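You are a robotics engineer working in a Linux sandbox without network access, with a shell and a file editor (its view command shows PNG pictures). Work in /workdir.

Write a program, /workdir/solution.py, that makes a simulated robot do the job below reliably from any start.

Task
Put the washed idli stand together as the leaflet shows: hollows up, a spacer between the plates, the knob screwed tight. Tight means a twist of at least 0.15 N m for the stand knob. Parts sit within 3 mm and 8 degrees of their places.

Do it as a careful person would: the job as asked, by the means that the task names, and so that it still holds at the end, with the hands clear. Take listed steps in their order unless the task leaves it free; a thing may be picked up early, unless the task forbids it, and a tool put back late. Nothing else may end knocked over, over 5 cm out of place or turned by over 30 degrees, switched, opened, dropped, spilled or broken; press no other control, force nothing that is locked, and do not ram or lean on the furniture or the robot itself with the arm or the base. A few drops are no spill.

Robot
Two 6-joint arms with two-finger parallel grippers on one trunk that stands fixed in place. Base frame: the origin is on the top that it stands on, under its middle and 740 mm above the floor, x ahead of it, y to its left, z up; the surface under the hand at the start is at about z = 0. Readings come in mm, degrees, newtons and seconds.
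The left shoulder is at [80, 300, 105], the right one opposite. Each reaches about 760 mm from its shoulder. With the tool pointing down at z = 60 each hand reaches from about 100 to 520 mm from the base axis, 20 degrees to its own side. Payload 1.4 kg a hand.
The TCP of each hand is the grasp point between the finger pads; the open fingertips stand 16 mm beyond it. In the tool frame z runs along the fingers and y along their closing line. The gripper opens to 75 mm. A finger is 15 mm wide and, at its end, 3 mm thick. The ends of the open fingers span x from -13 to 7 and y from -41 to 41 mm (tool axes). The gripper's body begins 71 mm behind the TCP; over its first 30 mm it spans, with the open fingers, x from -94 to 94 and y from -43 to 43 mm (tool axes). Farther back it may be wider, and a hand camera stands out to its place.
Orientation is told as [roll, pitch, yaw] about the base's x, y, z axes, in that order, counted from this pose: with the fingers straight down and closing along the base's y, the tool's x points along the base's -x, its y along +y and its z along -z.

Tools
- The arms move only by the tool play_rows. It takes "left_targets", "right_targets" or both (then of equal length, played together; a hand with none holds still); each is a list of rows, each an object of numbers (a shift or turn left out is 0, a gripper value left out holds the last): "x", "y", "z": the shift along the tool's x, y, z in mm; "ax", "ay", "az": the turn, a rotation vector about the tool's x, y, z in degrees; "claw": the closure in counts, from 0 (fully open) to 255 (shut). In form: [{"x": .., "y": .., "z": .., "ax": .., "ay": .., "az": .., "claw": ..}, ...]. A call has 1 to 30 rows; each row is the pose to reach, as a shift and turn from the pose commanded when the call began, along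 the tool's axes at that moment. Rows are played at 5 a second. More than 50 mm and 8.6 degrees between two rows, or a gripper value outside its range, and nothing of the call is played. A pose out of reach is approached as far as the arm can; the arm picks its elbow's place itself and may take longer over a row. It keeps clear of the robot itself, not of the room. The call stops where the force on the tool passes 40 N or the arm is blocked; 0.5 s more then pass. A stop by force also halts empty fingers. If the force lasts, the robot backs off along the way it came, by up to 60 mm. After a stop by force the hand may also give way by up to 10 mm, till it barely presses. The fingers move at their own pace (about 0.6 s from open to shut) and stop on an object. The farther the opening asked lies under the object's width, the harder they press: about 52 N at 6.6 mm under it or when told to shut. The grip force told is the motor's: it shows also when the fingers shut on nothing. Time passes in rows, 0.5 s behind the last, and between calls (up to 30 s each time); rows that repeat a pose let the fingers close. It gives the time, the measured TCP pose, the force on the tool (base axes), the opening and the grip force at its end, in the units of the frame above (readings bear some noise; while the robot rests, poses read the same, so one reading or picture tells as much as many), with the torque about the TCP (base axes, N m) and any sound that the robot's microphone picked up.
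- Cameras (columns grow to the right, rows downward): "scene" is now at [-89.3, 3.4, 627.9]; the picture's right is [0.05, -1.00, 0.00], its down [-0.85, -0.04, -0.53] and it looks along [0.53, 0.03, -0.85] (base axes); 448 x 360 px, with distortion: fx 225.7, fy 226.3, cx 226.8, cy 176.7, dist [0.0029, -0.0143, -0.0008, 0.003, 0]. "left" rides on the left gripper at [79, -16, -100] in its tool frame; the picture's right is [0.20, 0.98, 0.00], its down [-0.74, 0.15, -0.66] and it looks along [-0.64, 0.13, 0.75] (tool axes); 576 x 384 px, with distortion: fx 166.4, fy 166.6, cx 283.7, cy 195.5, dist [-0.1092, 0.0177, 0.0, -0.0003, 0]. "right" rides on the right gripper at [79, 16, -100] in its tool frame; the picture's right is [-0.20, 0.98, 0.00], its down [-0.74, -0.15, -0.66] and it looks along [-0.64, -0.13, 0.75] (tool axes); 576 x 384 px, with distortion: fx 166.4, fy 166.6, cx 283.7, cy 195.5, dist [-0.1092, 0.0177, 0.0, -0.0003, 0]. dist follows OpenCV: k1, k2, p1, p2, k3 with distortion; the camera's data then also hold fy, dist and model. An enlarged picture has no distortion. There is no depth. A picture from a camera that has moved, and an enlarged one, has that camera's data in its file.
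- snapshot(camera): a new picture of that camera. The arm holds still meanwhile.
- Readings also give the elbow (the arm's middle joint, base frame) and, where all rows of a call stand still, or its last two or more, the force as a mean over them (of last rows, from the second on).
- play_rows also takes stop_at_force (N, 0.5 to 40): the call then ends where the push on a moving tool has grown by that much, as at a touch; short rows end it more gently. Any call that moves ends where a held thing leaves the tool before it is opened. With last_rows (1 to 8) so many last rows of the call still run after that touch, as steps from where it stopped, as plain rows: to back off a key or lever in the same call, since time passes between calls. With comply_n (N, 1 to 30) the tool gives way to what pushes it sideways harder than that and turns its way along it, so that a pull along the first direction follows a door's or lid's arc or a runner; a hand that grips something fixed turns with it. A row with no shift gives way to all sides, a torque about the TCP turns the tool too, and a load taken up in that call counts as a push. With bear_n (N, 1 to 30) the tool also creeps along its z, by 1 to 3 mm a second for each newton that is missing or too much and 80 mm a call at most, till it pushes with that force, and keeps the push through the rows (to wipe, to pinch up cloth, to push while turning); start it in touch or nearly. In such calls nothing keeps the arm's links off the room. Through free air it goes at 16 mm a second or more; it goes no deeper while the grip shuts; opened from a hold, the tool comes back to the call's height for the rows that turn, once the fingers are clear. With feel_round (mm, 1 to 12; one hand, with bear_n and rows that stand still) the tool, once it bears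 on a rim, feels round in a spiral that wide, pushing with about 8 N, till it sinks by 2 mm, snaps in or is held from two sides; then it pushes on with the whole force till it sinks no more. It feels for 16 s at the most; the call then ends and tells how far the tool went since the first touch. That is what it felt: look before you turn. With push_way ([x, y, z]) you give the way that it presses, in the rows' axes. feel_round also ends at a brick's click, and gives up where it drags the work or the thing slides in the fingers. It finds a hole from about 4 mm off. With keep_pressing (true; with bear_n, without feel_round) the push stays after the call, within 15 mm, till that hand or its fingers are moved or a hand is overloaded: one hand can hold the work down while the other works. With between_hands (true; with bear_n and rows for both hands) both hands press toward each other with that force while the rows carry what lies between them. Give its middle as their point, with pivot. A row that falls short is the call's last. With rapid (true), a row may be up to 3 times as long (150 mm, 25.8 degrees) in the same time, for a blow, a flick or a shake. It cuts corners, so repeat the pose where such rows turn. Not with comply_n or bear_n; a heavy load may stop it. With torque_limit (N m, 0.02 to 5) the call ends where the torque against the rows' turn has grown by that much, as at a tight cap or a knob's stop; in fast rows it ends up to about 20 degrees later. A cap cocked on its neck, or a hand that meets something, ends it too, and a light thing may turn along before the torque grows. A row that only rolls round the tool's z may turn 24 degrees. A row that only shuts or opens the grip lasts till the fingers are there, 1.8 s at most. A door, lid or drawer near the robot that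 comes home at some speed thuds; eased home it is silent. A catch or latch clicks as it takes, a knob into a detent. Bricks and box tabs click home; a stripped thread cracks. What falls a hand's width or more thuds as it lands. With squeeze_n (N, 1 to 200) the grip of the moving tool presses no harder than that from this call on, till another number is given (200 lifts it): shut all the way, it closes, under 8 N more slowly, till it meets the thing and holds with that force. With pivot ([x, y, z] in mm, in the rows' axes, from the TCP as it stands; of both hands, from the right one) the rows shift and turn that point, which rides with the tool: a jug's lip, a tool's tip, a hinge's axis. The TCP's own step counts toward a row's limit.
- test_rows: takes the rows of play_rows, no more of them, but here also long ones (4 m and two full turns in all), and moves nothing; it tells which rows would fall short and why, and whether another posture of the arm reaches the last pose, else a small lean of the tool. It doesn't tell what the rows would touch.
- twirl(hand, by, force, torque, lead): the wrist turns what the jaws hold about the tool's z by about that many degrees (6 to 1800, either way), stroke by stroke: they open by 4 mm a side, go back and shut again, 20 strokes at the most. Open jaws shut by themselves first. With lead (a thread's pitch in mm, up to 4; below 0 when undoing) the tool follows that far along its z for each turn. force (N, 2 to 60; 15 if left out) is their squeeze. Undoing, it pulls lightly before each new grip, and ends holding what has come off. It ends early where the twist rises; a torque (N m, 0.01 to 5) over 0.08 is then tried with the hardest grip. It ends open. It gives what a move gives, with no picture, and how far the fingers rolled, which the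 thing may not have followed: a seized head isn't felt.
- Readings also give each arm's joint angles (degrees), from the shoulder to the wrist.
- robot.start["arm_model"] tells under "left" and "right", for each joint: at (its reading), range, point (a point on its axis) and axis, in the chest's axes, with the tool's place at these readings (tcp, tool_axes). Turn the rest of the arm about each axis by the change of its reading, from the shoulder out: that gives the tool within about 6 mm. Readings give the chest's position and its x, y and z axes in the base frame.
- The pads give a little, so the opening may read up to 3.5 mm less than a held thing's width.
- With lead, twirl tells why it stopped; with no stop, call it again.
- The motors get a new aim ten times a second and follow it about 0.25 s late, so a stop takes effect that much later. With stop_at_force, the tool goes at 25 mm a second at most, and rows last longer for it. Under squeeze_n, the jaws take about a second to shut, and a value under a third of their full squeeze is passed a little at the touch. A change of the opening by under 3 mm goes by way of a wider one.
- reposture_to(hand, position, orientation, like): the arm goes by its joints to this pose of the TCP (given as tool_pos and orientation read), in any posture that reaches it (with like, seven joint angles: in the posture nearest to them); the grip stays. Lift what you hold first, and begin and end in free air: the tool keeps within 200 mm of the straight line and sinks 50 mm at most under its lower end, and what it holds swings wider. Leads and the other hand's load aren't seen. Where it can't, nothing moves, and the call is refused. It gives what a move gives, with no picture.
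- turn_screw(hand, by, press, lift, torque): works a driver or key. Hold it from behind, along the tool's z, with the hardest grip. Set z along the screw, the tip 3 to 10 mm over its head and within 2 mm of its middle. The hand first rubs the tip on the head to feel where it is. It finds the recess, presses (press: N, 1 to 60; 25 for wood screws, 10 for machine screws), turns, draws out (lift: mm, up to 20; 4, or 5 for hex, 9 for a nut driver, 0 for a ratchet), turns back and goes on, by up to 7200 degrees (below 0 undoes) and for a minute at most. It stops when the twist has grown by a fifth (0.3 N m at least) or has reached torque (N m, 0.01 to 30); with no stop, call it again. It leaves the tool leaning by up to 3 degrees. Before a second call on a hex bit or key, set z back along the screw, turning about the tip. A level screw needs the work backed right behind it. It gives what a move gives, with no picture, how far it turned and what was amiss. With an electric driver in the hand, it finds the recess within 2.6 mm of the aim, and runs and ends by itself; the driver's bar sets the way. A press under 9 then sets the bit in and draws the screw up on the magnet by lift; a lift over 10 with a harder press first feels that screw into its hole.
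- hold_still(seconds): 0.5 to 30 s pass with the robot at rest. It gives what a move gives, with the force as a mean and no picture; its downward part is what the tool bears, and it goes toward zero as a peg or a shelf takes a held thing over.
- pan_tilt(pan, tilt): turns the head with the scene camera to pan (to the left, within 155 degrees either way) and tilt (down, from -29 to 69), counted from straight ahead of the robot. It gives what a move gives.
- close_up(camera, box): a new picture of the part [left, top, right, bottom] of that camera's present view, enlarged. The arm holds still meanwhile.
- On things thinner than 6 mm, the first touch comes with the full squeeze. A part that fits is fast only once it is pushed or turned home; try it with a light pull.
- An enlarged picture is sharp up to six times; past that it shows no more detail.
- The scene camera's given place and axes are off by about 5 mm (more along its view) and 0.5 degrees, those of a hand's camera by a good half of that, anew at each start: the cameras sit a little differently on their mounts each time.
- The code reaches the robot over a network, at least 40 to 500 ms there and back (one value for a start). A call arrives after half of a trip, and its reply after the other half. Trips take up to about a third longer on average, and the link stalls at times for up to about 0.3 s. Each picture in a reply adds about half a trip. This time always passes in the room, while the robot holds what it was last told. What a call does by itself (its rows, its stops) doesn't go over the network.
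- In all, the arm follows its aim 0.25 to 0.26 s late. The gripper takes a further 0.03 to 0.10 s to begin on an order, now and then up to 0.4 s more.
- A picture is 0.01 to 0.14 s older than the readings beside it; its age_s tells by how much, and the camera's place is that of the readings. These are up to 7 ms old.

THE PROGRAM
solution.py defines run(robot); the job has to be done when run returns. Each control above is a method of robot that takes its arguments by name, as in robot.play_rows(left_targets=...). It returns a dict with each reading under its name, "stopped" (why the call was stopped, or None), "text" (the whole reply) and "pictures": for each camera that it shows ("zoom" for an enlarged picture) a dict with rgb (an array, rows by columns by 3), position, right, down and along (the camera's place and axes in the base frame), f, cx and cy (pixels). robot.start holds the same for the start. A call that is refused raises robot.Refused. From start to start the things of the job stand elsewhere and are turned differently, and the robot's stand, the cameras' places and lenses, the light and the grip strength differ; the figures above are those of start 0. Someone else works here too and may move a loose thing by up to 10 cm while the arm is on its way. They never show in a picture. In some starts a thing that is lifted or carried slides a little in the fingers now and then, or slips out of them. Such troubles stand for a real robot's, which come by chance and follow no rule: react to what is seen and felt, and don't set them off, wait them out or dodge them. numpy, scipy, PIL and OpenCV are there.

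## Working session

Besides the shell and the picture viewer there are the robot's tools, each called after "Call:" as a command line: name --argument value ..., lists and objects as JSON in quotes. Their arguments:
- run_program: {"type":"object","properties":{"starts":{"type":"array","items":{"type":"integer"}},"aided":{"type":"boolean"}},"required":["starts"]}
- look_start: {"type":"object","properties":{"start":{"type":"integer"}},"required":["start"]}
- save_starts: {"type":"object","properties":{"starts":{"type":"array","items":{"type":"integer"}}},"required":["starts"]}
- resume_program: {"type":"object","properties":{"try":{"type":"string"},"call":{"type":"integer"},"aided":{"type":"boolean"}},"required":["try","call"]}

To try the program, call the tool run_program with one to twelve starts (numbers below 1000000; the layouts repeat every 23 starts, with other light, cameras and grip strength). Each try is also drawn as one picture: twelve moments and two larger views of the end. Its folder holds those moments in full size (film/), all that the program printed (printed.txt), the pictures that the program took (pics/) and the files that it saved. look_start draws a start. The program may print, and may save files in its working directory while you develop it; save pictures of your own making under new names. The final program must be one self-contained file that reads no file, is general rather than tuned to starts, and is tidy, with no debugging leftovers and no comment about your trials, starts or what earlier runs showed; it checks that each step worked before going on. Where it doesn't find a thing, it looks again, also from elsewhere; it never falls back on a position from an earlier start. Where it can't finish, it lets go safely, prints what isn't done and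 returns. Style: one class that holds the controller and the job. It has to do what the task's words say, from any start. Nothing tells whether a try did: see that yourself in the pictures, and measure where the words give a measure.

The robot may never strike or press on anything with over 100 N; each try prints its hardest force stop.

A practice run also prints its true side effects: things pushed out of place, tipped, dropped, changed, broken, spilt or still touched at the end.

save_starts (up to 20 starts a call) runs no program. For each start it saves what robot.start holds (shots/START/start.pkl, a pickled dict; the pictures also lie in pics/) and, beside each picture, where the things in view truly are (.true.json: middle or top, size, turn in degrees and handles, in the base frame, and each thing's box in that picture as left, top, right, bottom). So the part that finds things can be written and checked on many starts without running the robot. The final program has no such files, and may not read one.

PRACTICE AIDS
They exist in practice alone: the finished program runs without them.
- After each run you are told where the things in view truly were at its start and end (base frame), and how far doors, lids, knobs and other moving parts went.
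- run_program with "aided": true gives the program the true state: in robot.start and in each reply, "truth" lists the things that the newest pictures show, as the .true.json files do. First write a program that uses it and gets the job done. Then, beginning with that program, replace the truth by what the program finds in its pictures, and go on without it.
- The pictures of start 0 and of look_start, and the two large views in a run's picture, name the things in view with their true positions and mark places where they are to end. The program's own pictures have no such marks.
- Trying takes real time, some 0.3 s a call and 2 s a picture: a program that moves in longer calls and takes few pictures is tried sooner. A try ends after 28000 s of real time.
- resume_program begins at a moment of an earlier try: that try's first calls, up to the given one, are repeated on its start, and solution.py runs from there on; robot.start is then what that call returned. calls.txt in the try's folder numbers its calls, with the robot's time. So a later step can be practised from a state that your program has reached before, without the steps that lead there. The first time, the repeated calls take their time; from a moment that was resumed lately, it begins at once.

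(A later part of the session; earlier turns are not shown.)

Call:
run_program --starts '[46,47,48,54]'

```text
start 46: the program ran to its end; ended at 976 s after 726 calls; force stops 0; side effects: none; picture: runs/018_start46/film.png
truly, at the start (base frame, mm): idli stand foot middle [442.0, 57.0, 65.0], turned 14.0 degrees; idli plate middle [267.0, 335.0, 16.0], turned -95.0 degrees; idli plate middle [227.0, -221.0, 16.0], turned -62.0 degrees; spacer sleeve middle [330.0, -467.0, 12.0], turned -88.0 degrees; idli plate middle [435.0, 431.0, 16.0], turned -55.0 degrees; spacer sleeve middle [291.0, 447.0, 16.0], turned 28.0 degrees; idli plate middle [401.0, -306.0, 16.0], turned -22.0 degrees; stand knob middle [382.0, -145.0, 24.0], turned 138.0 degrees; light green tray middle [314.0, -264.0, 6.0], turned -82.0 degrees; green tray middle [351.0, 383.0, 6.0], turned -95.0 degrees; leaflet middle [646.0, 55.0, 133.0], turned -89.0 degrees
truly, at the end (base frame, mm): idli stand foot middle [461.0, 51.0, 65.0], turned -72.0 degrees; idli plate middle [461.0, 50.0, 31.0], turned 143.0 degrees; idli plate middle [460.0, 50.0, 58.0], turned -84.0 degrees; idli plate middle [460.0, 50.0, 112.0], turned -174.0 degrees; spacer sleeve middle [461.0, 51.0, 45.0], turned -126.0 degrees; idli plate middle [460.0, 50.0, 85.0], turned -39.0 degrees; stand knob middle [461.0, 51.0, 133.0], turned 54.0 degrees
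Not done: the knob does not get tight. Still to go on the stand: nothing. The knob is not known to be tight.

start 47: the program ran to its end; ended at 967 s after 674 calls; force stops 0; side effects: none; picture: runs/018_start47/film.png
truly, at the start (base frame, mm): idli stand foot middle [304.0, -78.0, 65.0], turned -155.0 degrees; idli plate middle [290.0, 215.0, 16.0], turned -90.0 degrees; idli plate middle [260.0, -300.0, 16.0], turned -67.0 degrees; spacer sleeve middle [207.0, -486.0, 16.0], turned -87.0 degrees; idli plate middle [450.0, 325.0, 16.0], turned -50.0 degrees; spacer sleeve middle [251.0, 89.0, 12.0], turned -159.0 degrees; idli plate middle [426.0, -402.0, 16.0], turned -27.0 degrees; stand knob middle [442.0, -256.0, 24.0], turned -87.0 degrees; green tray middle [370.0, 270.0, 6.0], turned -90.0 degrees; light green tray middle [343.0, -351.0, 6.0], turned -87.0 degrees; leaflet middle [651.0, -71.0, 133.0], turned -89.0 degrees
truly, at the end (base frame, mm): idli plate middle [308.0, -77.0, 58.0], turned -165.0 degrees; idli plate middle [308.0, -77.0, 31.0], turned -30.0 degrees; idli plate middle [450.0, 325.0, 16.0], turned -50.0 degrees; spacer sleeve middle [307.0, -78.0, 99.0], turned -165.0 degrees; idli plate middle [308.0, -77.0, 85.0], turned 60.0 degrees; stand knob middle [442.0, -256.0, 24.0], turned -87.0 degrees
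Trying again: the spacer is not in its place.
Trying again: the left arm finds no clear way.
Trying again: the left arm finds no clear way.
Trying again: the left arm finds no clear way.
Trying again: the left arm finds no clear way.
Trying again: the left arm finds no clear way.
Not done: the left arm finds no clear way. Still to go on the stand: spacer, plate, knob. The knob is not known to be tight.

start 48: the program ran to its end; ended at 3375 s after 1607 calls; force stops 0; side effects: none; picture: runs/018_start48/film.png
truly, at the start (base frame, mm): idli stand foot middle [160.0, 13.0, 65.0], turned -137.0 degrees; idli plate middle [221.0, 259.0, 16.0], turned -94.0 degrees; spacer sleeve middle [185.0, 522.0, 12.0], turned -171.0 degrees; idli plate middle [240.0, -265.0, 16.0], turned -70.0 degrees; idli plate middle [388.0, 358.0, 16.0], turned -54.0 degrees; spacer sleeve middle [282.0, 96.0, 12.0], turned -150.0 degrees; idli plate middle [400.0, -375.0, 16.0], turned -30.0 degrees; stand knob middle [424.0, -230.0, 24.0], turned -90.0 degrees; light green tray middle [320.0, -320.0, 6.0], turned -90.0 degrees; green tray middle [305.0, 308.0, 6.0], turned -94.0 degrees; leaflet middle [598.0, -38.0, 133.0], turned -89.0 degrees
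truly, at the end (base frame, mm): idli plate middle [159.0, 13.0, 31.0], turned -123.0 degrees; spacer sleeve middle [158.0, 13.0, 72.0], turned 36.0 degrees; idli plate middle [159.0, 13.0, 58.0], turned -78.0 degrees; idli plate middle [159.0, 13.0, 85.0], turned -124.0 degrees; idli plate middle [158.0, 13.0, 112.0], turned 11.0 degrees; stand knob middle [159.0, 13.0, 133.0], turned -77.0 degrees
Trying again: no spacer is found within reach.
Trying again: no spacer is found within reach.
Trying again: no spacer is found within reach.
Trying again: no spacer is found within reach.
Trying again: no spacer is found within reach.
The idli stand is put together and its knob is tight.

start 54: the program ran to its end; ended at 938 s after 756 calls; force stops 0; side effects: none; picture: runs/018_start54/film.png
truly, at the start (base frame, mm): idli stand foot middle [376.0, -60.0, 65.0], turned 29.0 degrees; idli plate middle [251.0, 228.0, 16.0], turned 104.0 degrees; spacer sleeve middle [96.0, 53.0, 12.0], turned -54.0 degrees; idli plate middle [240.0, -315.0, 16.0], turned -70.0 degrees; spacer sleeve middle [128.0, -486.0, 8.0], turned 78.0 degrees; idli plate middle [490.0, 338.0, 15.0], turned -128.0 degrees; idli plate middle [400.0, -425.0, 16.0], turned -30.0 degrees; stand knob middle [424.0, -280.0, 24.0], turned -90.0 degrees; green tray middle [320.0, 270.0, 6.0], turned -90.0 degrees; light green tray middle [320.0, -370.0, 6.0], turned -90.0 degrees; leaflet middle [595.0, -50.0, 133.0], turned -90.0 degrees
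truly, at the end (base frame, mm): idli stand foot middle [375.0, -60.0, 65.0], turned 29.0 degrees; idli plate middle [375.0, -59.0, 58.0], turned 94.0 degrees; spacer sleeve middle [58.0, 82.0, 12.0], turned -26.0 degrees; idli plate middle [376.0, -59.0, 31.0], turned -40.0 degrees; idli plate middle [490.0, 338.0, 15.0], turned -128.0 degrees; idli plate middle [376.0, -59.0, 85.0], turned 49.0 degrees; stand knob middle [424.0, -280.0, 24.0], turned -90.0 degrees
Trying again: the right arm was stopped on its way: stopped in row 8 (right hand): the held thing left the tool; the commanded pose is now the measured one.
Trying again: the right hand was stopped: stopped in row 1 (right hand): the held thing left the tool; the commanded pose is now the measured one.
Trying again: the right arm cannot bring the spacer to its place.
Trying again: the right arm finds no clear way.
Trying again: the right arm was stopped on its way: stopped in row 1 (right hand): the held thing left the tool; the commanded pose is now the measured one.
Trying again: the spacer is not between the fingers.
Trying again: the spacer is not between the fingers.
Trying again: the spacer is not between the fingers.
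Trying again: the spacer is not between the fingers.
Trying again: the spacer is not between the fingers.
Trying again: the spacer is not between the fingers.
Not done: the spacer is not between the fingers. Still to go on the stand: spacer, plate, knob. The knob is not known to be tight.
```

```bash
cd /workdir && ls runs/018_start46 && sed -n '/ screw/,$p' runs/018_start46/notes.txt | cut -c1-170 | awk 'NR<=12 || (NR>=30 && NR<=80)'
```

```text
calls.txt
film
film.png
log.pkl
notes.txt
pics
printed.txt
solution.py
433 536s screw
433 536s plan_strokes
433 536s   = plan_strokes (left 30 29.77 -94.23)
436 542s     knob play 7.5 turned 0.5 [443.8  57.9  -0.7] F [-0.2, 0.5, 0.5] T [0.02, 0.08, 0.02] op 47.2
440 548s     knob play 8.2 turned 0.1 [443.7  58.1  -0.9] F [-2.2, 2.8, -0.5] T [-0.05, -0.04, -0.03] op 47.2
444 556s     knob play 8.1 turned 0.2 [444.6  59.   -0.3] F [-1.9, 0.4, 0.2] T [-0.02, -0.11, 0.03] op 32.7
447 562s     knob play 8.2 turned 0.0 [443.5  58.3  -0.6] F [-3.7, 4.2, -2.5] T [-0.07, 0.02, -0.04] op 46.6
452 571s     knob play 8.2 turned 0.1 [444.   58.4  -0.5] F [1.1, 0.9, 1.6] T [-0.01, 0.05, 0.02] op 32.9
455 577s     knob play 8.2 turned 0.1 [443.6  58.1  -0.8] F [-1.3, 2.1, -1.3] T [-0.04, -0.02, -0.04] op 46.9
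461 588s     knob play 8.2 turned 0.0 [444.2  58.9  -0.4] F [-4.8, 1.5, -0.4] T [-0.01, -0.21, 0.06] op 32.5
464 594s     knob play 8.1 turned 0.0 [443.7  58.   -0.9] F [-1.8, 2.8, -1.4] T [0.0, -0.01, -0.05] op 46.5
470 605s     knob play 8.1 turned 0.0 [444.6  58.8  -0.7] F [-5.6, 2.1, 0.7] T [-0.11, -0.04, 0.01] op 32.7
545 748s     knob play 5.5 turned 0.0 [445.1  59.1  -0.3] F [-2.1, 0.0, -1.1] T [0.02, 0.12, 0.02] op 32.5
548 754s     knob play 5.1 turned 0.0 [444.1  58.1  -1.1] F [-2.9, 2.9, -2.8] T [-0.02, -0.05, -0.01] op 46.5
554 765s     knob play 5.1 turned 0.0 [444.9  58.9  -0.3] F [-5.2, 1.6, -3.5] T [-0.04, -0.26, 0.08] op 32.9
557 770s     knob play 4.6 turned 0.0 [444.1  58.   -0.4] F [4.0, -3.5, 3.1] T [0.03, 0.04, 0.0] op 46.8
561 779s     knob play 4.6 turned 0.2 [444.5  58.2  -0.7] F [-3.0, 1.4, -1.3] T [0.04, 0.09, 0.06] op 32.5
564 785s     knob play 4.3 turned 0.1 [444.1  58.   -0.9] F [-3.8, 3.7, -1.7] T [-0.06, -0.01, 0.01] op 47.3
568 795s     knob play 4.3 turned 0.0 [445.   58.7  -0.8] F [-4.4, 1.7, 0.2] T [0.04, 0.06, 0.05] op 32.6
571 801s     knob play 3.9 turned 0.0 [444.   57.8  -1.2] F [-3.7, 4.3, -3.5] T [-0.07, -0.03, -0.02] op 47.7
577 811s     knob play 3.9 turned 0.0 [445.   58.4  -0.1] F [3.7, -0.7, 2.6] T [0.03, -0.09, 0.06] op 32.7
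580 817s     knob play 3.5 turned 0.0 [444.   57.8  -1. ] F [-0.4, 0.4, -0.4] T [-0.07, -0.02, -0.06] op 46.8
585 828s   STOP play_rows stopped in row 10 (left hand): the torque grew by the amount asked; the commanded pose is now the measured one
586 828s     knob play 3.5 turned 2.4 [445.6  57.9  -0.6] F [-0.4, -0.2, 0.0] T [0.11, -0.01, -0.06] op 32.7
589 832s     knob play 3.4 turned 0.1 [444.6  56.7  -0.9] F [0.6, 0.4, -1.5] T [-0.04, -0.02, -0.04] op 46.5
594 838s   STOP play_rows stopped in row 3 (left hand): the torque grew by the amount asked; the commanded pose is now the measured one
595 838s     knob play 3.4 turned 0.6 [446.1  57.8  -0.9] F [-1.8, 2.6, -1.6] T [0.08, 0.0, -0.05] op 32.2
598 841s     knob play 3.2 turned 0.1 [446.   57.6  -1.2] F [-2.2, 1.4, -1.8] T [-0.03, 0.0, -0.01] op 47.2
601 845s   STOP play_rows stopped in row 2 (left hand): the torque grew by the amount asked; the commanded pose is now the measured one
602 845s     knob play 3.1 turned 3.4 [446.7  57.7  -1.1] F [-3.2, 3.5, 1.0] T [-0.02, 0.0, -0.07] op 32.7
605 848s     knob play 3.0 turned 0.1 [446.2  56.8  -1.2] F [3.3, -3.3, 2.2] T [0.08, 0.04, -0.04] op 46.8
609 853s   STOP play_rows stopped in row 3 (left hand): the torque grew by the amount asked; the commanded pose is now the measured one
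610 853s     knob play 3.0 turned 5.7 [449.8  57.6  -1. ] F [-1.5, 1.8, 0.0] T [0.08, 0.11, -0.09] op 32.6
613 855s     knob play 3.0 turned 0.0 [449.8  57.9  -1.1] F [-1.7, 2.2, -1.1] T [-0.03, -0.01, 0.01] op 46.8
616 860s   STOP play_rows stopped in row 3 (left hand): the torque grew by the amount asked; the commanded pose is now the measured one
617 860s     knob play 3.0 turned 15.5 [449.9  56.9  -1. ] F [-1.3, 1.6, -0.6] T [0.08, -0.06, -0.05] op 32.9
620 863s     knob play 2.9 turned 0.1 [449.7  56.4  -1.2] F [-1.3, 2.5, -2.3] T [-0.04, 0.0, -0.01] op 47.0
623 868s   STOP play_rows stopped in row 2 (left hand): the torque grew by the amount asked; the commanded pose is now the measured one
624 868s     knob play 2.9 turned 3.1 [450.2  55.2  -0.8] F [3.6, -3.5, 2.0] T [0.24, 0.18, -0.04] op 32.7
627 870s     knob play 2.8 turned 0.2 [449.5  54.3  -1.2] F [-3.3, 1.9, -2.6] T [-0.05, -0.02, -0.02] op 46.9
632 876s   STOP play_rows stopped in row 2 (left hand): the torque grew by the amount asked; the commanded pose is now the measured one
633 876s     knob play 2.8 turned 2.5 [451.8  54.2  -1.3] F [-1.8, 2.6, -4.0] T [0.04, 0.04, -0.1] op 32.2
636 879s     knob play 2.8 turned 0.1 [452.4  55.2  -1.3] F [-4.8, 4.2, -2.7] T [0.04, -0.04, 0.02] op 47.1
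640 885s   STOP play_rows stopped in row 3 (left hand): the torque grew by the amount asked; the commanded pose is now the measured one
641 885s     knob play 2.8 turned 14.8 [453.6  54.8  -1. ] F [-1.6, 2.3, -0.3] T [0.02, -0.02, -0.02] op 32.6
644 888s     knob play 3.0 turned 0.2 [452.8  53.4  -1.2] F [2.3, -0.8, 1.4] T [-0.03, 0.01, 0.01] op 46.7
648 893s   STOP play_rows stopped in row 3 (left hand): the torque grew by the amount asked; the commanded pose is now the measured one
649 893s     knob play 3.0 turned 8.6 [454.3  54.5  -0.9] F [-0.3, 1.2, 0.0] T [0.1, 0.03, -0.07] op 32.8
652 896s     knob play 3.1 turned 0.1 [454.3  53.9  -1.4] F [-4.3, 4.1, -3.4] T [-0.08, 0.0, -0.02] op 46.6
656 901s   STOP play_rows stopped in row 2 (left hand): the torque grew by the amount asked; the commanded pose is now the measured one
657 901s     knob play 3.1 turned 2.7 [455.1  53.8  -1. ] F [-2.7, 3.4, 0.7] T [0.0, 0.03, -0.07] op 32.6
660 904s     knob play 3.2 turned 0.1 [454.5  52.7  -1. ] F [2.4, -1.5, 1.0] T [0.03, 0.09, -0.07] op 46.6
665 910s   STOP play_rows stopped in row 2 (left hand): the torque grew by the amount asked; the commanded pose is now the measured one
666 910s     knob play 3.2 turned 1.6 [454.2  52.1  -1. ] F [-1.0, 1.7, 0.3] T [-0.07, -0.06, -0.01] op 32.2
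669 913s     knob play 3.3 turned 0.1 [453.9  51.4  -1.1] F [-2.6, 3.2, -2.8] T [-0.05, -0.03, -0.05] op 47.2
672 917s   STOP play_rows stopped in row 2 (left hand): the torque grew by the amount asked; the commanded pose is now the measured one
673 917s     knob play 3.3 turned 1.4 [454.7  52.1  -0.9] F [-2.1, 2.9, -0.8] T [-0.02, 0.01, -0.04] op 32.5
676 920s     knob play 3.4 turned 0.0 [454.7  52.3  -1.2] F [0.1, 0.7, -0.7] T [0.0, -0.02, -0.04] op 46.6
679 924s   STOP play_rows stopped in row 2 (left hand): the torque grew by the amount asked; the commanded pose is now the measured one
680 924s     knob play 3.4 turned 0.6 [455.9  53.4  -0.8] F [-0.7, 1.3, -1.4] T [0.08, 0.08, -0.05] op 32.5
683 927s     knob play 3.4 turned 0.0 [455.9  53.4  -1.3] F [-2.2, 1.4, -0.8] T [0.0, -0.05, 0.0] op 47.4
688 933s   STOP play_rows stopped in row 2 (left hand): the torque grew by the amount asked; the commanded pose is now the measured one
689 933s     knob play 3.4 turned 0.9 [457.1  54.6  -1. ] F [-1.4, 1.7, 0.3] T [-0.02, -0.02, -0.04] op 32.6
```

```bash
cd /workdir && wc -l src/*.py && cat src/a_geom.py src/b_arm.py
```

```text
  185 src/a_geom.py
  206 src/b_arm.py
   52 src/base.py
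  101 src/c_plan.py
  154 src/d_plate.py
   44 src/dev.py
  103 src/e_shape.py
  191 src/f_survey.py
  158 src/g_plan.py
  136 src/h_carry.py
  109 src/i_screw.py
  117 src/j_job.py
   37 src/kin.py
    4 src/run.py
 1597 total
"""Assembles the idli stand: plates and spacers onto the rod in turn, then the knob, screwed tight."""
from contextlib import suppress
from itertools import islice, product, takewhile

import cv2
import numpy as np
from scipy.optimize import least_squares
from scipy.spatial.transform import Rotation

HANDS = ('left', 'right')
JOINTS = [0, 1, 3, 4, 5, 6]
DOWN = np.diag([-1.0, 1.0, -1.0])
UP = np.array([0.0, 0.0, 1.0])
PARK = np.array([0.0, -45.0, 105.0, 15.0, 90.0, 0.0])
STIFFNESS = np.array([80.0, 80.0, 80.0, 10.0, 10.0, 10.0])  # of the joints, in N m / rad
PAD = np.array([1.5, 0.0, 9.0])  # where the fingers pinch, in the tool's frame
COUNTER = (-60.0, -780.0), (640.0, 780.0)

ORDER = ('plate', 'spacer') * 3 + ('plate', 'knob')

# Sizes of the parts in mm. A plate's frame lies in the middle of its deck, its x through a hollow;
# the frames of a spacer and of the knob lie at half their height.
PLATE_R, DECK, RIM = 80.0, 13.7, 10.3
BELOW = {'foot': 0.0, 'plate': DECK, 'spacer': 12.0, 'knob': 19.5}
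MOUTH = {'plate': 3.0, 'spacer': 12.0, 'knob': 19.5}
WIDTH = {'plate': 3.0, 'spacer': 18.0, 'knob': 34.0}
HOLD = {'spacer': 8.0, 'knob': 9.0}
ROD_TOP, PITCH = 131.0, 1.25
HOVER, TWIST, ATTEMPTS = 14.0, 0.3, 6
FIRST_DECK, STOREY, KNOB_PLAY = 32.7, 27.0, 7.6
TRAY_FLOOR, LEAFLET, LEAFLET_LEAN = 4.0, 420.0, 35.0
STEAM_HOLES = np.array([[r * np.cos(a + k * np.pi / 2), r * np.sin(a + k * np.pi / 2), 0.0] for k in range(4)
                        for r, a in ((54, np.pi / 4), (67, np.pi / 4 - 0.1), (67, np.pi / 4 + 0.1))])

# The other parts as convex pieces: the rings (radius, height) that bound a piece, the number of points taken on
# its outline, and whether it is known to be darker inside. SHARP is the contrast that counts as a clear edge.
SHAPES = {'foot': [([(59.8, 8)], 48, False), ([(9, 29)], 8, False), ([(2.75, 130.5)], 8, False)],
          'spacer': [([(8.5, -12), (9, -11.5), (9, 11.5), (8.5, 12)], 36, False),
                     ([(8.6, 12)], 18, False), ([(5.2, 12)], 18, True)],
          'knob': [([(15, -1.5), (16.7, 1), (16.7, 14.5), (12, 17.5), (6, 19)], 44, True),
                   ([(10, -19.5), (10, -1.5)], 28, True)]}
SHARP = {'foot': 0.06, 'spacer': 0.06, 'knob': 0.15}
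SURE = {'foot': 0.55, 'spacer': 0.58, 'knob': 0.42}


def other_hand(hand):
    return HANDS[1 - HANDS.index(hand)]


def is_found(thing):
    return thing is not None


def rot(vector):
    """The rotation matrix of a rotation vector in degrees."""
    return cv2.Rodrigues(np.radians(np.asarray(vector, float)))[0]


def rotvec(matrix):
    return np.degrees(cv2.Rodrigues(np.ascontiguousarray(matrix))[0].ravel())


def pose(position, rotation=np.eye(3)):
    frame = np.eye(4)
    frame[:3, :3], frame[:3, 3] = rotation, position
    return frame


def inv(frame):
    return pose(-frame[:3, :3].T @ frame[:3, 3], frame[:3, :3].T)


def apply(frame, points):
    return np.asarray(points, float) @ frame[:3, :3].T + frame[:3, 3]


def nudge(frame, step):
    """The frame shifted by step[:3] and turned about its own origin by step[3:]."""
    return pose(frame[:3, 3] + step[:3], rot(step[3:6]) @ frame[:3, :3])


def shifted(frame, shift):
    return pose(frame[:3, 3] + shift, frame[:3, :3])


def turned(frame, angle):
    """The frame turned about its own z."""
    return frame @ pose([0, 0, 0], rot([0, 0, angle]))


def spun(frame, angle):
    """The frame turned about the vertical through its origin."""
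    return nudge(frame, np.array([0, 0, 0, 0, 0, angle]))


def slope(frame):
    """The angle between the frame's z and straight up."""
    return float(np.degrees(np.arccos(np.clip(frame[2, 2], -1, 1))))


def gap(goal, frame):
    """The step that nudges frame onto goal."""
    return np.r_[goal[:3, 3] - frame[:3, 3], rotvec(goal[:3, :3] @ frame[:3, :3].T)]


def yaw_of(frame):
    return np.degrees(np.arctan2(frame[1, 0], frame[0, 0]))


def wrap(angle, period):
    return (angle + period / 2) % period - period / 2


def apart(a, b):
    """The level distance between two points."""
    return float(np.hypot(a[0] - b[0], a[1] - b[1]))


def ring(radius, height=0.0, count=24):
    angle = np.arange(count) * 2 * np.pi / count
    return np.c_[radius * np.cos(angle), radius * np.sin(angle), np.full(count, float(height))]


def footing(kind, rotation):
    """The height of a part's frame over the floor that it rests on when it is turned like this."""
    if kind == 'plate':
        return DECK
    points = np.vstack([ring(*sizes) for rings, _, _ in SHAPES[kind] for sizes in rings])
    return max(0.0, -(points @ rotation[2]).min())


def is_upright(kind, frame):
    return kind == 'plate' or slope(frame) < 15


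def attitude(heading, tilt=0.0, lean=0.0):
    """Tool axes with the fingers tilted from straight down toward the heading, and leant sideways."""
    return rot([0, 0, heading]) @ rot([0, -tilt, 0]) @ rot([lean, 0, 0]) @ DOWN


def camera_frame(picture):
    axes = np.column_stack([picture['right'], picture['down'], picture['along']])
    return pose(picture['position'], Rotation.from_matrix(axes).as_matrix())


def pixels(picture, points):
    """Where points, given in the camera's frame, show in the picture."""
    depth = np.maximum(points[..., 2], 1.0)
    x, y = points[..., 0] / depth, points[..., 1] / depth
    if 'dist' in picture:
        k1, k2 = picture['dist'][:2]
        square = np.minimum(x * x + y * y, 9.0)
        x, y = (v * (1 + square * (k1 + square * k2)) for v in (x, y))
    return np.stack([picture['f'] * x + picture['cx'], picture.get('fy', picture['f']) * y + picture['cy']], -1)


def pinhole(picture):
    """The matrix that takes a direction in the base frame to its pixel."""
    lens = np.array([[picture['f'], 0, picture['cx']], [0, picture['f'], picture['cy']], [0, 0, 1]])
    return lens @ picture['frame'][:3, :3].T


def project(picture, points):
    return pixels(picture, apply(inv(picture['frame']), points))


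def on_plane(picture, frame, places, height):
    """Where the rays through these pixels meet the plane z = height, for a camera at frame."""
    rays = np.c_[(places - [picture['cx'], picture['cy']]) / picture['f'], np.ones(len(places))] @ frame[:3, :3].T
    return frame[:3, 3] + rays * ((height - frame[2, 3]) / rays[:, 2])[:, None]


def sample(image, places):
    places = places.astype(np.float32)
    return cv2.remap(image, places[..., 0], places[..., 1], cv2.INTER_LINEAR)


class Unfinished(Exception):
    """The job cannot be finished."""


class Mishap(Unfinished):
    """A step went wrong and may be tried anew."""


class IdliStand:
    """The controller and the job. Poses are 4 x 4 matrices in the base frame, in mm and degrees."""

    def __init__(self, robot):
        self.robot = robot
        self.reading = robot.start
        self.links = {hand: self.read_links(hand) for hand in HANDS}
        self.lens = robot.start['pictures']
        self.mount = {hand: inv(self.told_tool(hand)) @ camera_frame(self.lens[hand]) for hand in HANDS}
        self.head = camera_frame(self.lens['scene'])
        self.head_error = np.eye(4)
        self.error = {hand: np.zeros(24) for hand in HANDS}
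        self.held = {hand: None for hand in HANDS}
        self.loose = {'plate': [], 'spacer': [], 'knob': []}
        self.foot = None
        self.stack = []
        self.bounds = []
        self.view = None
        self.origin = None

    # ---- kinematics ----

    def read_links(self, hand):
        model = self.robot.start['arm_model'][hand]
        chest = np.array(self.robot.start['chest position'])
        axes = np.array(model['axis'])[JOINTS]
        return {'at': np.array(model['at'])[JOINTS], 'range': np.array(model['range'])[JOINTS],
                'point': np.array(model['point'])[JOINTS] + chest,
                'axis': axes / np.linalg.norm(axes, axis=1)[:, None],
                'tool': pose(np.array(model['tcp']) + chest,
                             Rotation.from_matrix(np.array(model['tool_axes']).T).as_matrix())}

    def chain(self, hand, joints):
        """The tool's pose as the robot reckons it, with each joint's axis and a point on it."""
        links, frame, axes, points = self.links[hand], np.eye(4), [], []
        for axis, point, angle in zip(links['axis'], links['point'], joints - links['at']):
            axes.append(frame[:3, :3] @ axis)
            points.append(apply(frame, point))
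            turn = rot(axis * angle)
            frame = frame @ pose(point - turn @ point, turn)
        return frame @ links['tool'], np.array(axes), np.array(points)

    def true_tool(self, hand, joints, error=None):
        """The tool's pose with the errors of the arm's seat, its joints' zeros and their sag put right."""
        error = self.error[hand] if error is None else error
        tool, axes, points = self.chain(hand, joints)
        lever = np.sum(np.cross(UP, apply(tool, [0, 0, -120]) - points) * axes, axis=1) / 100
        seat = pose(self.links[hand]['point'][0])
        return nudge(seat, error[:6]) @ inv(seat) @ self.chain(hand, joints + error[6:12] + error[12:18] * lever)[0]

    def true_camera(self, hand, joints, error=None):
        error = self.error[hand] if error is None else error
        return self.true_tool(hand, joints, error) @ nudge(self.mount[hand], error[18:])

    def jacobian(self, hand, joints):
        tool, axes, points = self.chain(hand, joints)
        return np.vstack([np.radians(np.cross(axes, tool[:3, 3] - points)).T, axes.T])

    def solve(self, hand, goal, seed=None, spare=2.0):
        """Joint readings that bring the tool to goal, or None if that leaves less than spare to a joint's end."""
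        joints = np.array([0.0, 10, 95, 60, 90, 0]) if seed is None else np.array(seed)
        for _ in range(30):
            miss = gap(goal, self.true_tool(hand, joints))
            if np.abs(miss).max() < 0.02:
                joints[[0, 5]] = wrap(joints[[0, 5]], 360)
                return joints if self.spare(hand, joints) >= spare else None
            jacobian = self.jacobian(hand, joints)
            step = np.linalg.solve(jacobian.T @ jacobian + 1e-3 * np.eye(6), jacobian.T @ miss)
            joints = joints + step * min(1.0, 25 / np.abs(step).max())
        return None

    def spare(self, hand, joints):
        low, high = self.links[hand]['range'].T
        return min(np.minimum(joints - low, high - joints).min(), joints[2] - 22)

    def told_tool(self, hand):
        turn = Rotation.from_euler('xyz', self.reading[hand + '_orientation'], degrees=True).as_matrix()
        return pose(self.reading[hand + '_tool_pos'], turn @ DOWN)

    def joints(self, hand, told=None):
        """The joint readings, refined by the finer reading of the tool's pose."""
        joints = np.array(self.reading[hand + '_joint angles'])[JOINTS]
        miss = gap(self.told_tool(hand) if told is None else told, self.chain(hand, joints)[0])
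        weight = np.array([1, 1, 1, 2, 2, 2])
        jacobian = self.jacobian(hand, joints) * weight[:, None]
        return joints + np.linalg.solve(jacobian.T @ jacobian + 0.5 * np.eye(6), jacobian.T @ (miss * weight))

    def tool(self, hand):
        return self.true_tool(hand, self.joints(hand))

    def bearing(self, hand, point):
        """The direction from the arm's seat to a point."""
        seat = self.links[hand]['point'][0]
        return np.degrees(np.arctan2(point[1] - seat[1], point[0] - seat[0]))

    # ---- moving ----

    def call(self, control, **arguments):
        reply = getattr(self.robot, control)(**arguments)
        if 'left_tool_pos' in reply:
            self.reading = reply
        return reply

    def play(self, hand, postures, since=None, **options):
        """Plays one row for each posture, counted from the present one or from since. Returns why it stopped, or None."""
        for first in range(0, len(postures), 30):
            before = postures[first - 1] if first else since
            start = self.told_tool(hand) if before is None else self.chain(hand, before)[0]
            steps = [inv(start) @ self.chain(hand, joints)[0] for joints in postures[first:first + 30]]
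            rows = [dict(zip(('x', 'y', 'z', 'ax', 'ay', 'az'), map(float, gap(step, np.eye(4))))) for step in steps]
            stopped = self.call('play_rows', **{hand + '_targets': rows}, **options)['stopped']
            if stopped:
                return stopped
        return None

    def sweep(self, hand, postures, stride=36.0):
        """Rows along straight lines in joint space through the postures, eased in and out."""
        fine = np.vstack([np.linspace(a, b, 30) for a, b in zip(postures, postures[1:])])
        tools = [self.chain(hand, joints)[0] for joints in fine]
        steps = np.array([gap(b, a) for a, b in zip(tools, tools[1:])])
        cost = np.maximum(np.linalg.norm(steps[:, :3], axis=1) / stride, np.linalg.norm(steps[:, 3:], axis=1) / 7.5)
        way = np.r_[0, np.cumsum(cost + 1e-9)]
        count = int(np.ceil(way[-1])) + 2
        pace = np.minimum(1.0, 0.4 * np.minimum(np.arange(1, count + 1), np.arange(count, 0, -1)))
        return [np.array([np.interp(mark, way, column) for column in fine.T])
                for mark in np.cumsum(pace) / pace.sum() * way[-1]]

    def line(self, hand, goal, stride=12.0, **options):
        """Moves the tool straight to goal. Returns why it was stopped, or None."""
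        joints, start = self.joints(hand), self.tool(hand)
        step = gap(goal, start)
        count = int(max(np.linalg.norm(step[:3]) / stride, np.linalg.norm(step[3:]) / 6)) + 1
        postures = []
        for part in np.arange(1, count + 1) / count:
            joints = self.solve(hand, nudge(start, step * part), joints, spare=-1.0)
            if joints is None:
                return 'out of reach'
            postures.append(joints)
        return self.play(hand, postures, **options)

    def settle(self, hand, goal, within=0.6, tries=5):
        """Creeps up to goal against the joints' friction. Returns the distance that is left."""
        for attempt in range(tries + 1):
            miss = gap(goal, self.tool(hand))
            left = max(np.linalg.norm(miss[:3]), 0.7 * np.linalg.norm(miss[3:]))
            if left < within or attempt == tries or self.line(hand, goal):
                return left

    def claw(self, hand, opening, **options):
        """Sets the fingers to an opening in mm and returns the opening that they come to."""
        row = {'claw': int(round(255 * (1 - np.clip(opening, 0, 75) / 75)))}
        return self.call('play_rows', **{hand + '_targets': [row, row]}, **options)[hand + '_opening']

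    # ---- pictures ----

    def camera(self, name):
        return self.head @ self.head_error if name == 'scene' else self.true_camera(name, self.joints(name))

    def enlarge(self, name, box):
        """An enlarged picture, with the camera's corrected pose under 'frame'."""
        picture = dict(self.call('close_up', camera=name, box=[int(round(v)) for v in box])['pictures']['zoom'])
        picture['told'] = camera_frame(picture)
        if name == 'scene':
            picture['frame'] = picture['told'] @ self.head_error
        else:
            picture['joints'] = self.joints(name, picture['told'] @ inv(self.mount[name]))
            picture['frame'] = self.true_camera(name, picture['joints'])
        picture['colour'] = picture['rgb'].astype(np.float32)
        picture['grey'] = picture['colour'].mean(axis=2)
        return picture

    def look(self, name, points):
        """An enlarged picture of the part of the view that holds these points."""
        full = np.array(self.lens[name]['rgb'].shape[1::-1], float)
        places = np.clip(pixels(self.lens[name], apply(inv(self.camera(name)), points)), 0, full)
        low, high = places.min(axis=0), places.max(axis=0)
        size = full * np.clip(((high - low) / full).max(), 1 / 6, 1)
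        corner = np.clip((low + high - size) / 2, 0, full - size)
        return self.enlarge(name, np.r_[corner, corner + size])

    def panorama(self, name, low, high, zoom):
        """Enlarged pictures of the counter between two corners, joined to one that looks straight down."""
        eye, step = self.camera(name)[:3, 3], 0.8
        view = {'frame': pose(eye, rot([0, 0, -90]) @ rot([180, 0, 0])), 'f': eye[2] / step,
                'cx': (high[1] - eye[1]) / step, 'cy': (high[0] - eye[0]) / step}
        size = int((high[1] - low[1]) / step), int((high[0] - low[0]) / step)
        full = np.array(self.lens[name]['rgb'].shape[1::-1], float)
        ground = np.mgrid[low[0]:high[0]:30j, low[1]:high[1]:60j, 0:1].reshape(3, -1).T
        places = pixels(self.lens[name], apply(inv(self.camera(name)), ground))
        places = places[((places > 0) & (places < full)).all(axis=1)]
        tile = full / zoom
        first, last = np.minimum(places.min(axis=0), full - tile), np.maximum(places.max(axis=0) - tile, 0)
        counts = np.ceil(np.maximum(last - first, 0) / (0.9 * tile)).astype(int) + 1
        total = np.zeros((size[1], size[0], 4), np.float32)
        for index in np.ndindex(*counts):
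            corner = first + (last - first) * index / np.maximum(counts - 1, 1)
            if ((places > corner) & (places < corner + tile)).all(axis=1).any():
                picture = self.enlarge(name, np.r_[corner, corner + tile])
                height, width = picture['grey'].shape
                weight = np.outer(np.hanning(height), np.hanning(width)).astype(np.float32)[..., None]
                warp = pinhole(view) @ np.linalg.inv(pinhole(picture))
                total += cv2.warpPerspective(np.dstack([picture['colour'] * weight, weight]), warp, size)
        view['colour'] = total[..., :3] / np.maximum(total[..., 3:], 1e-12)
        view['grey'] = view['colour'].mean(axis=2)
        return view
```

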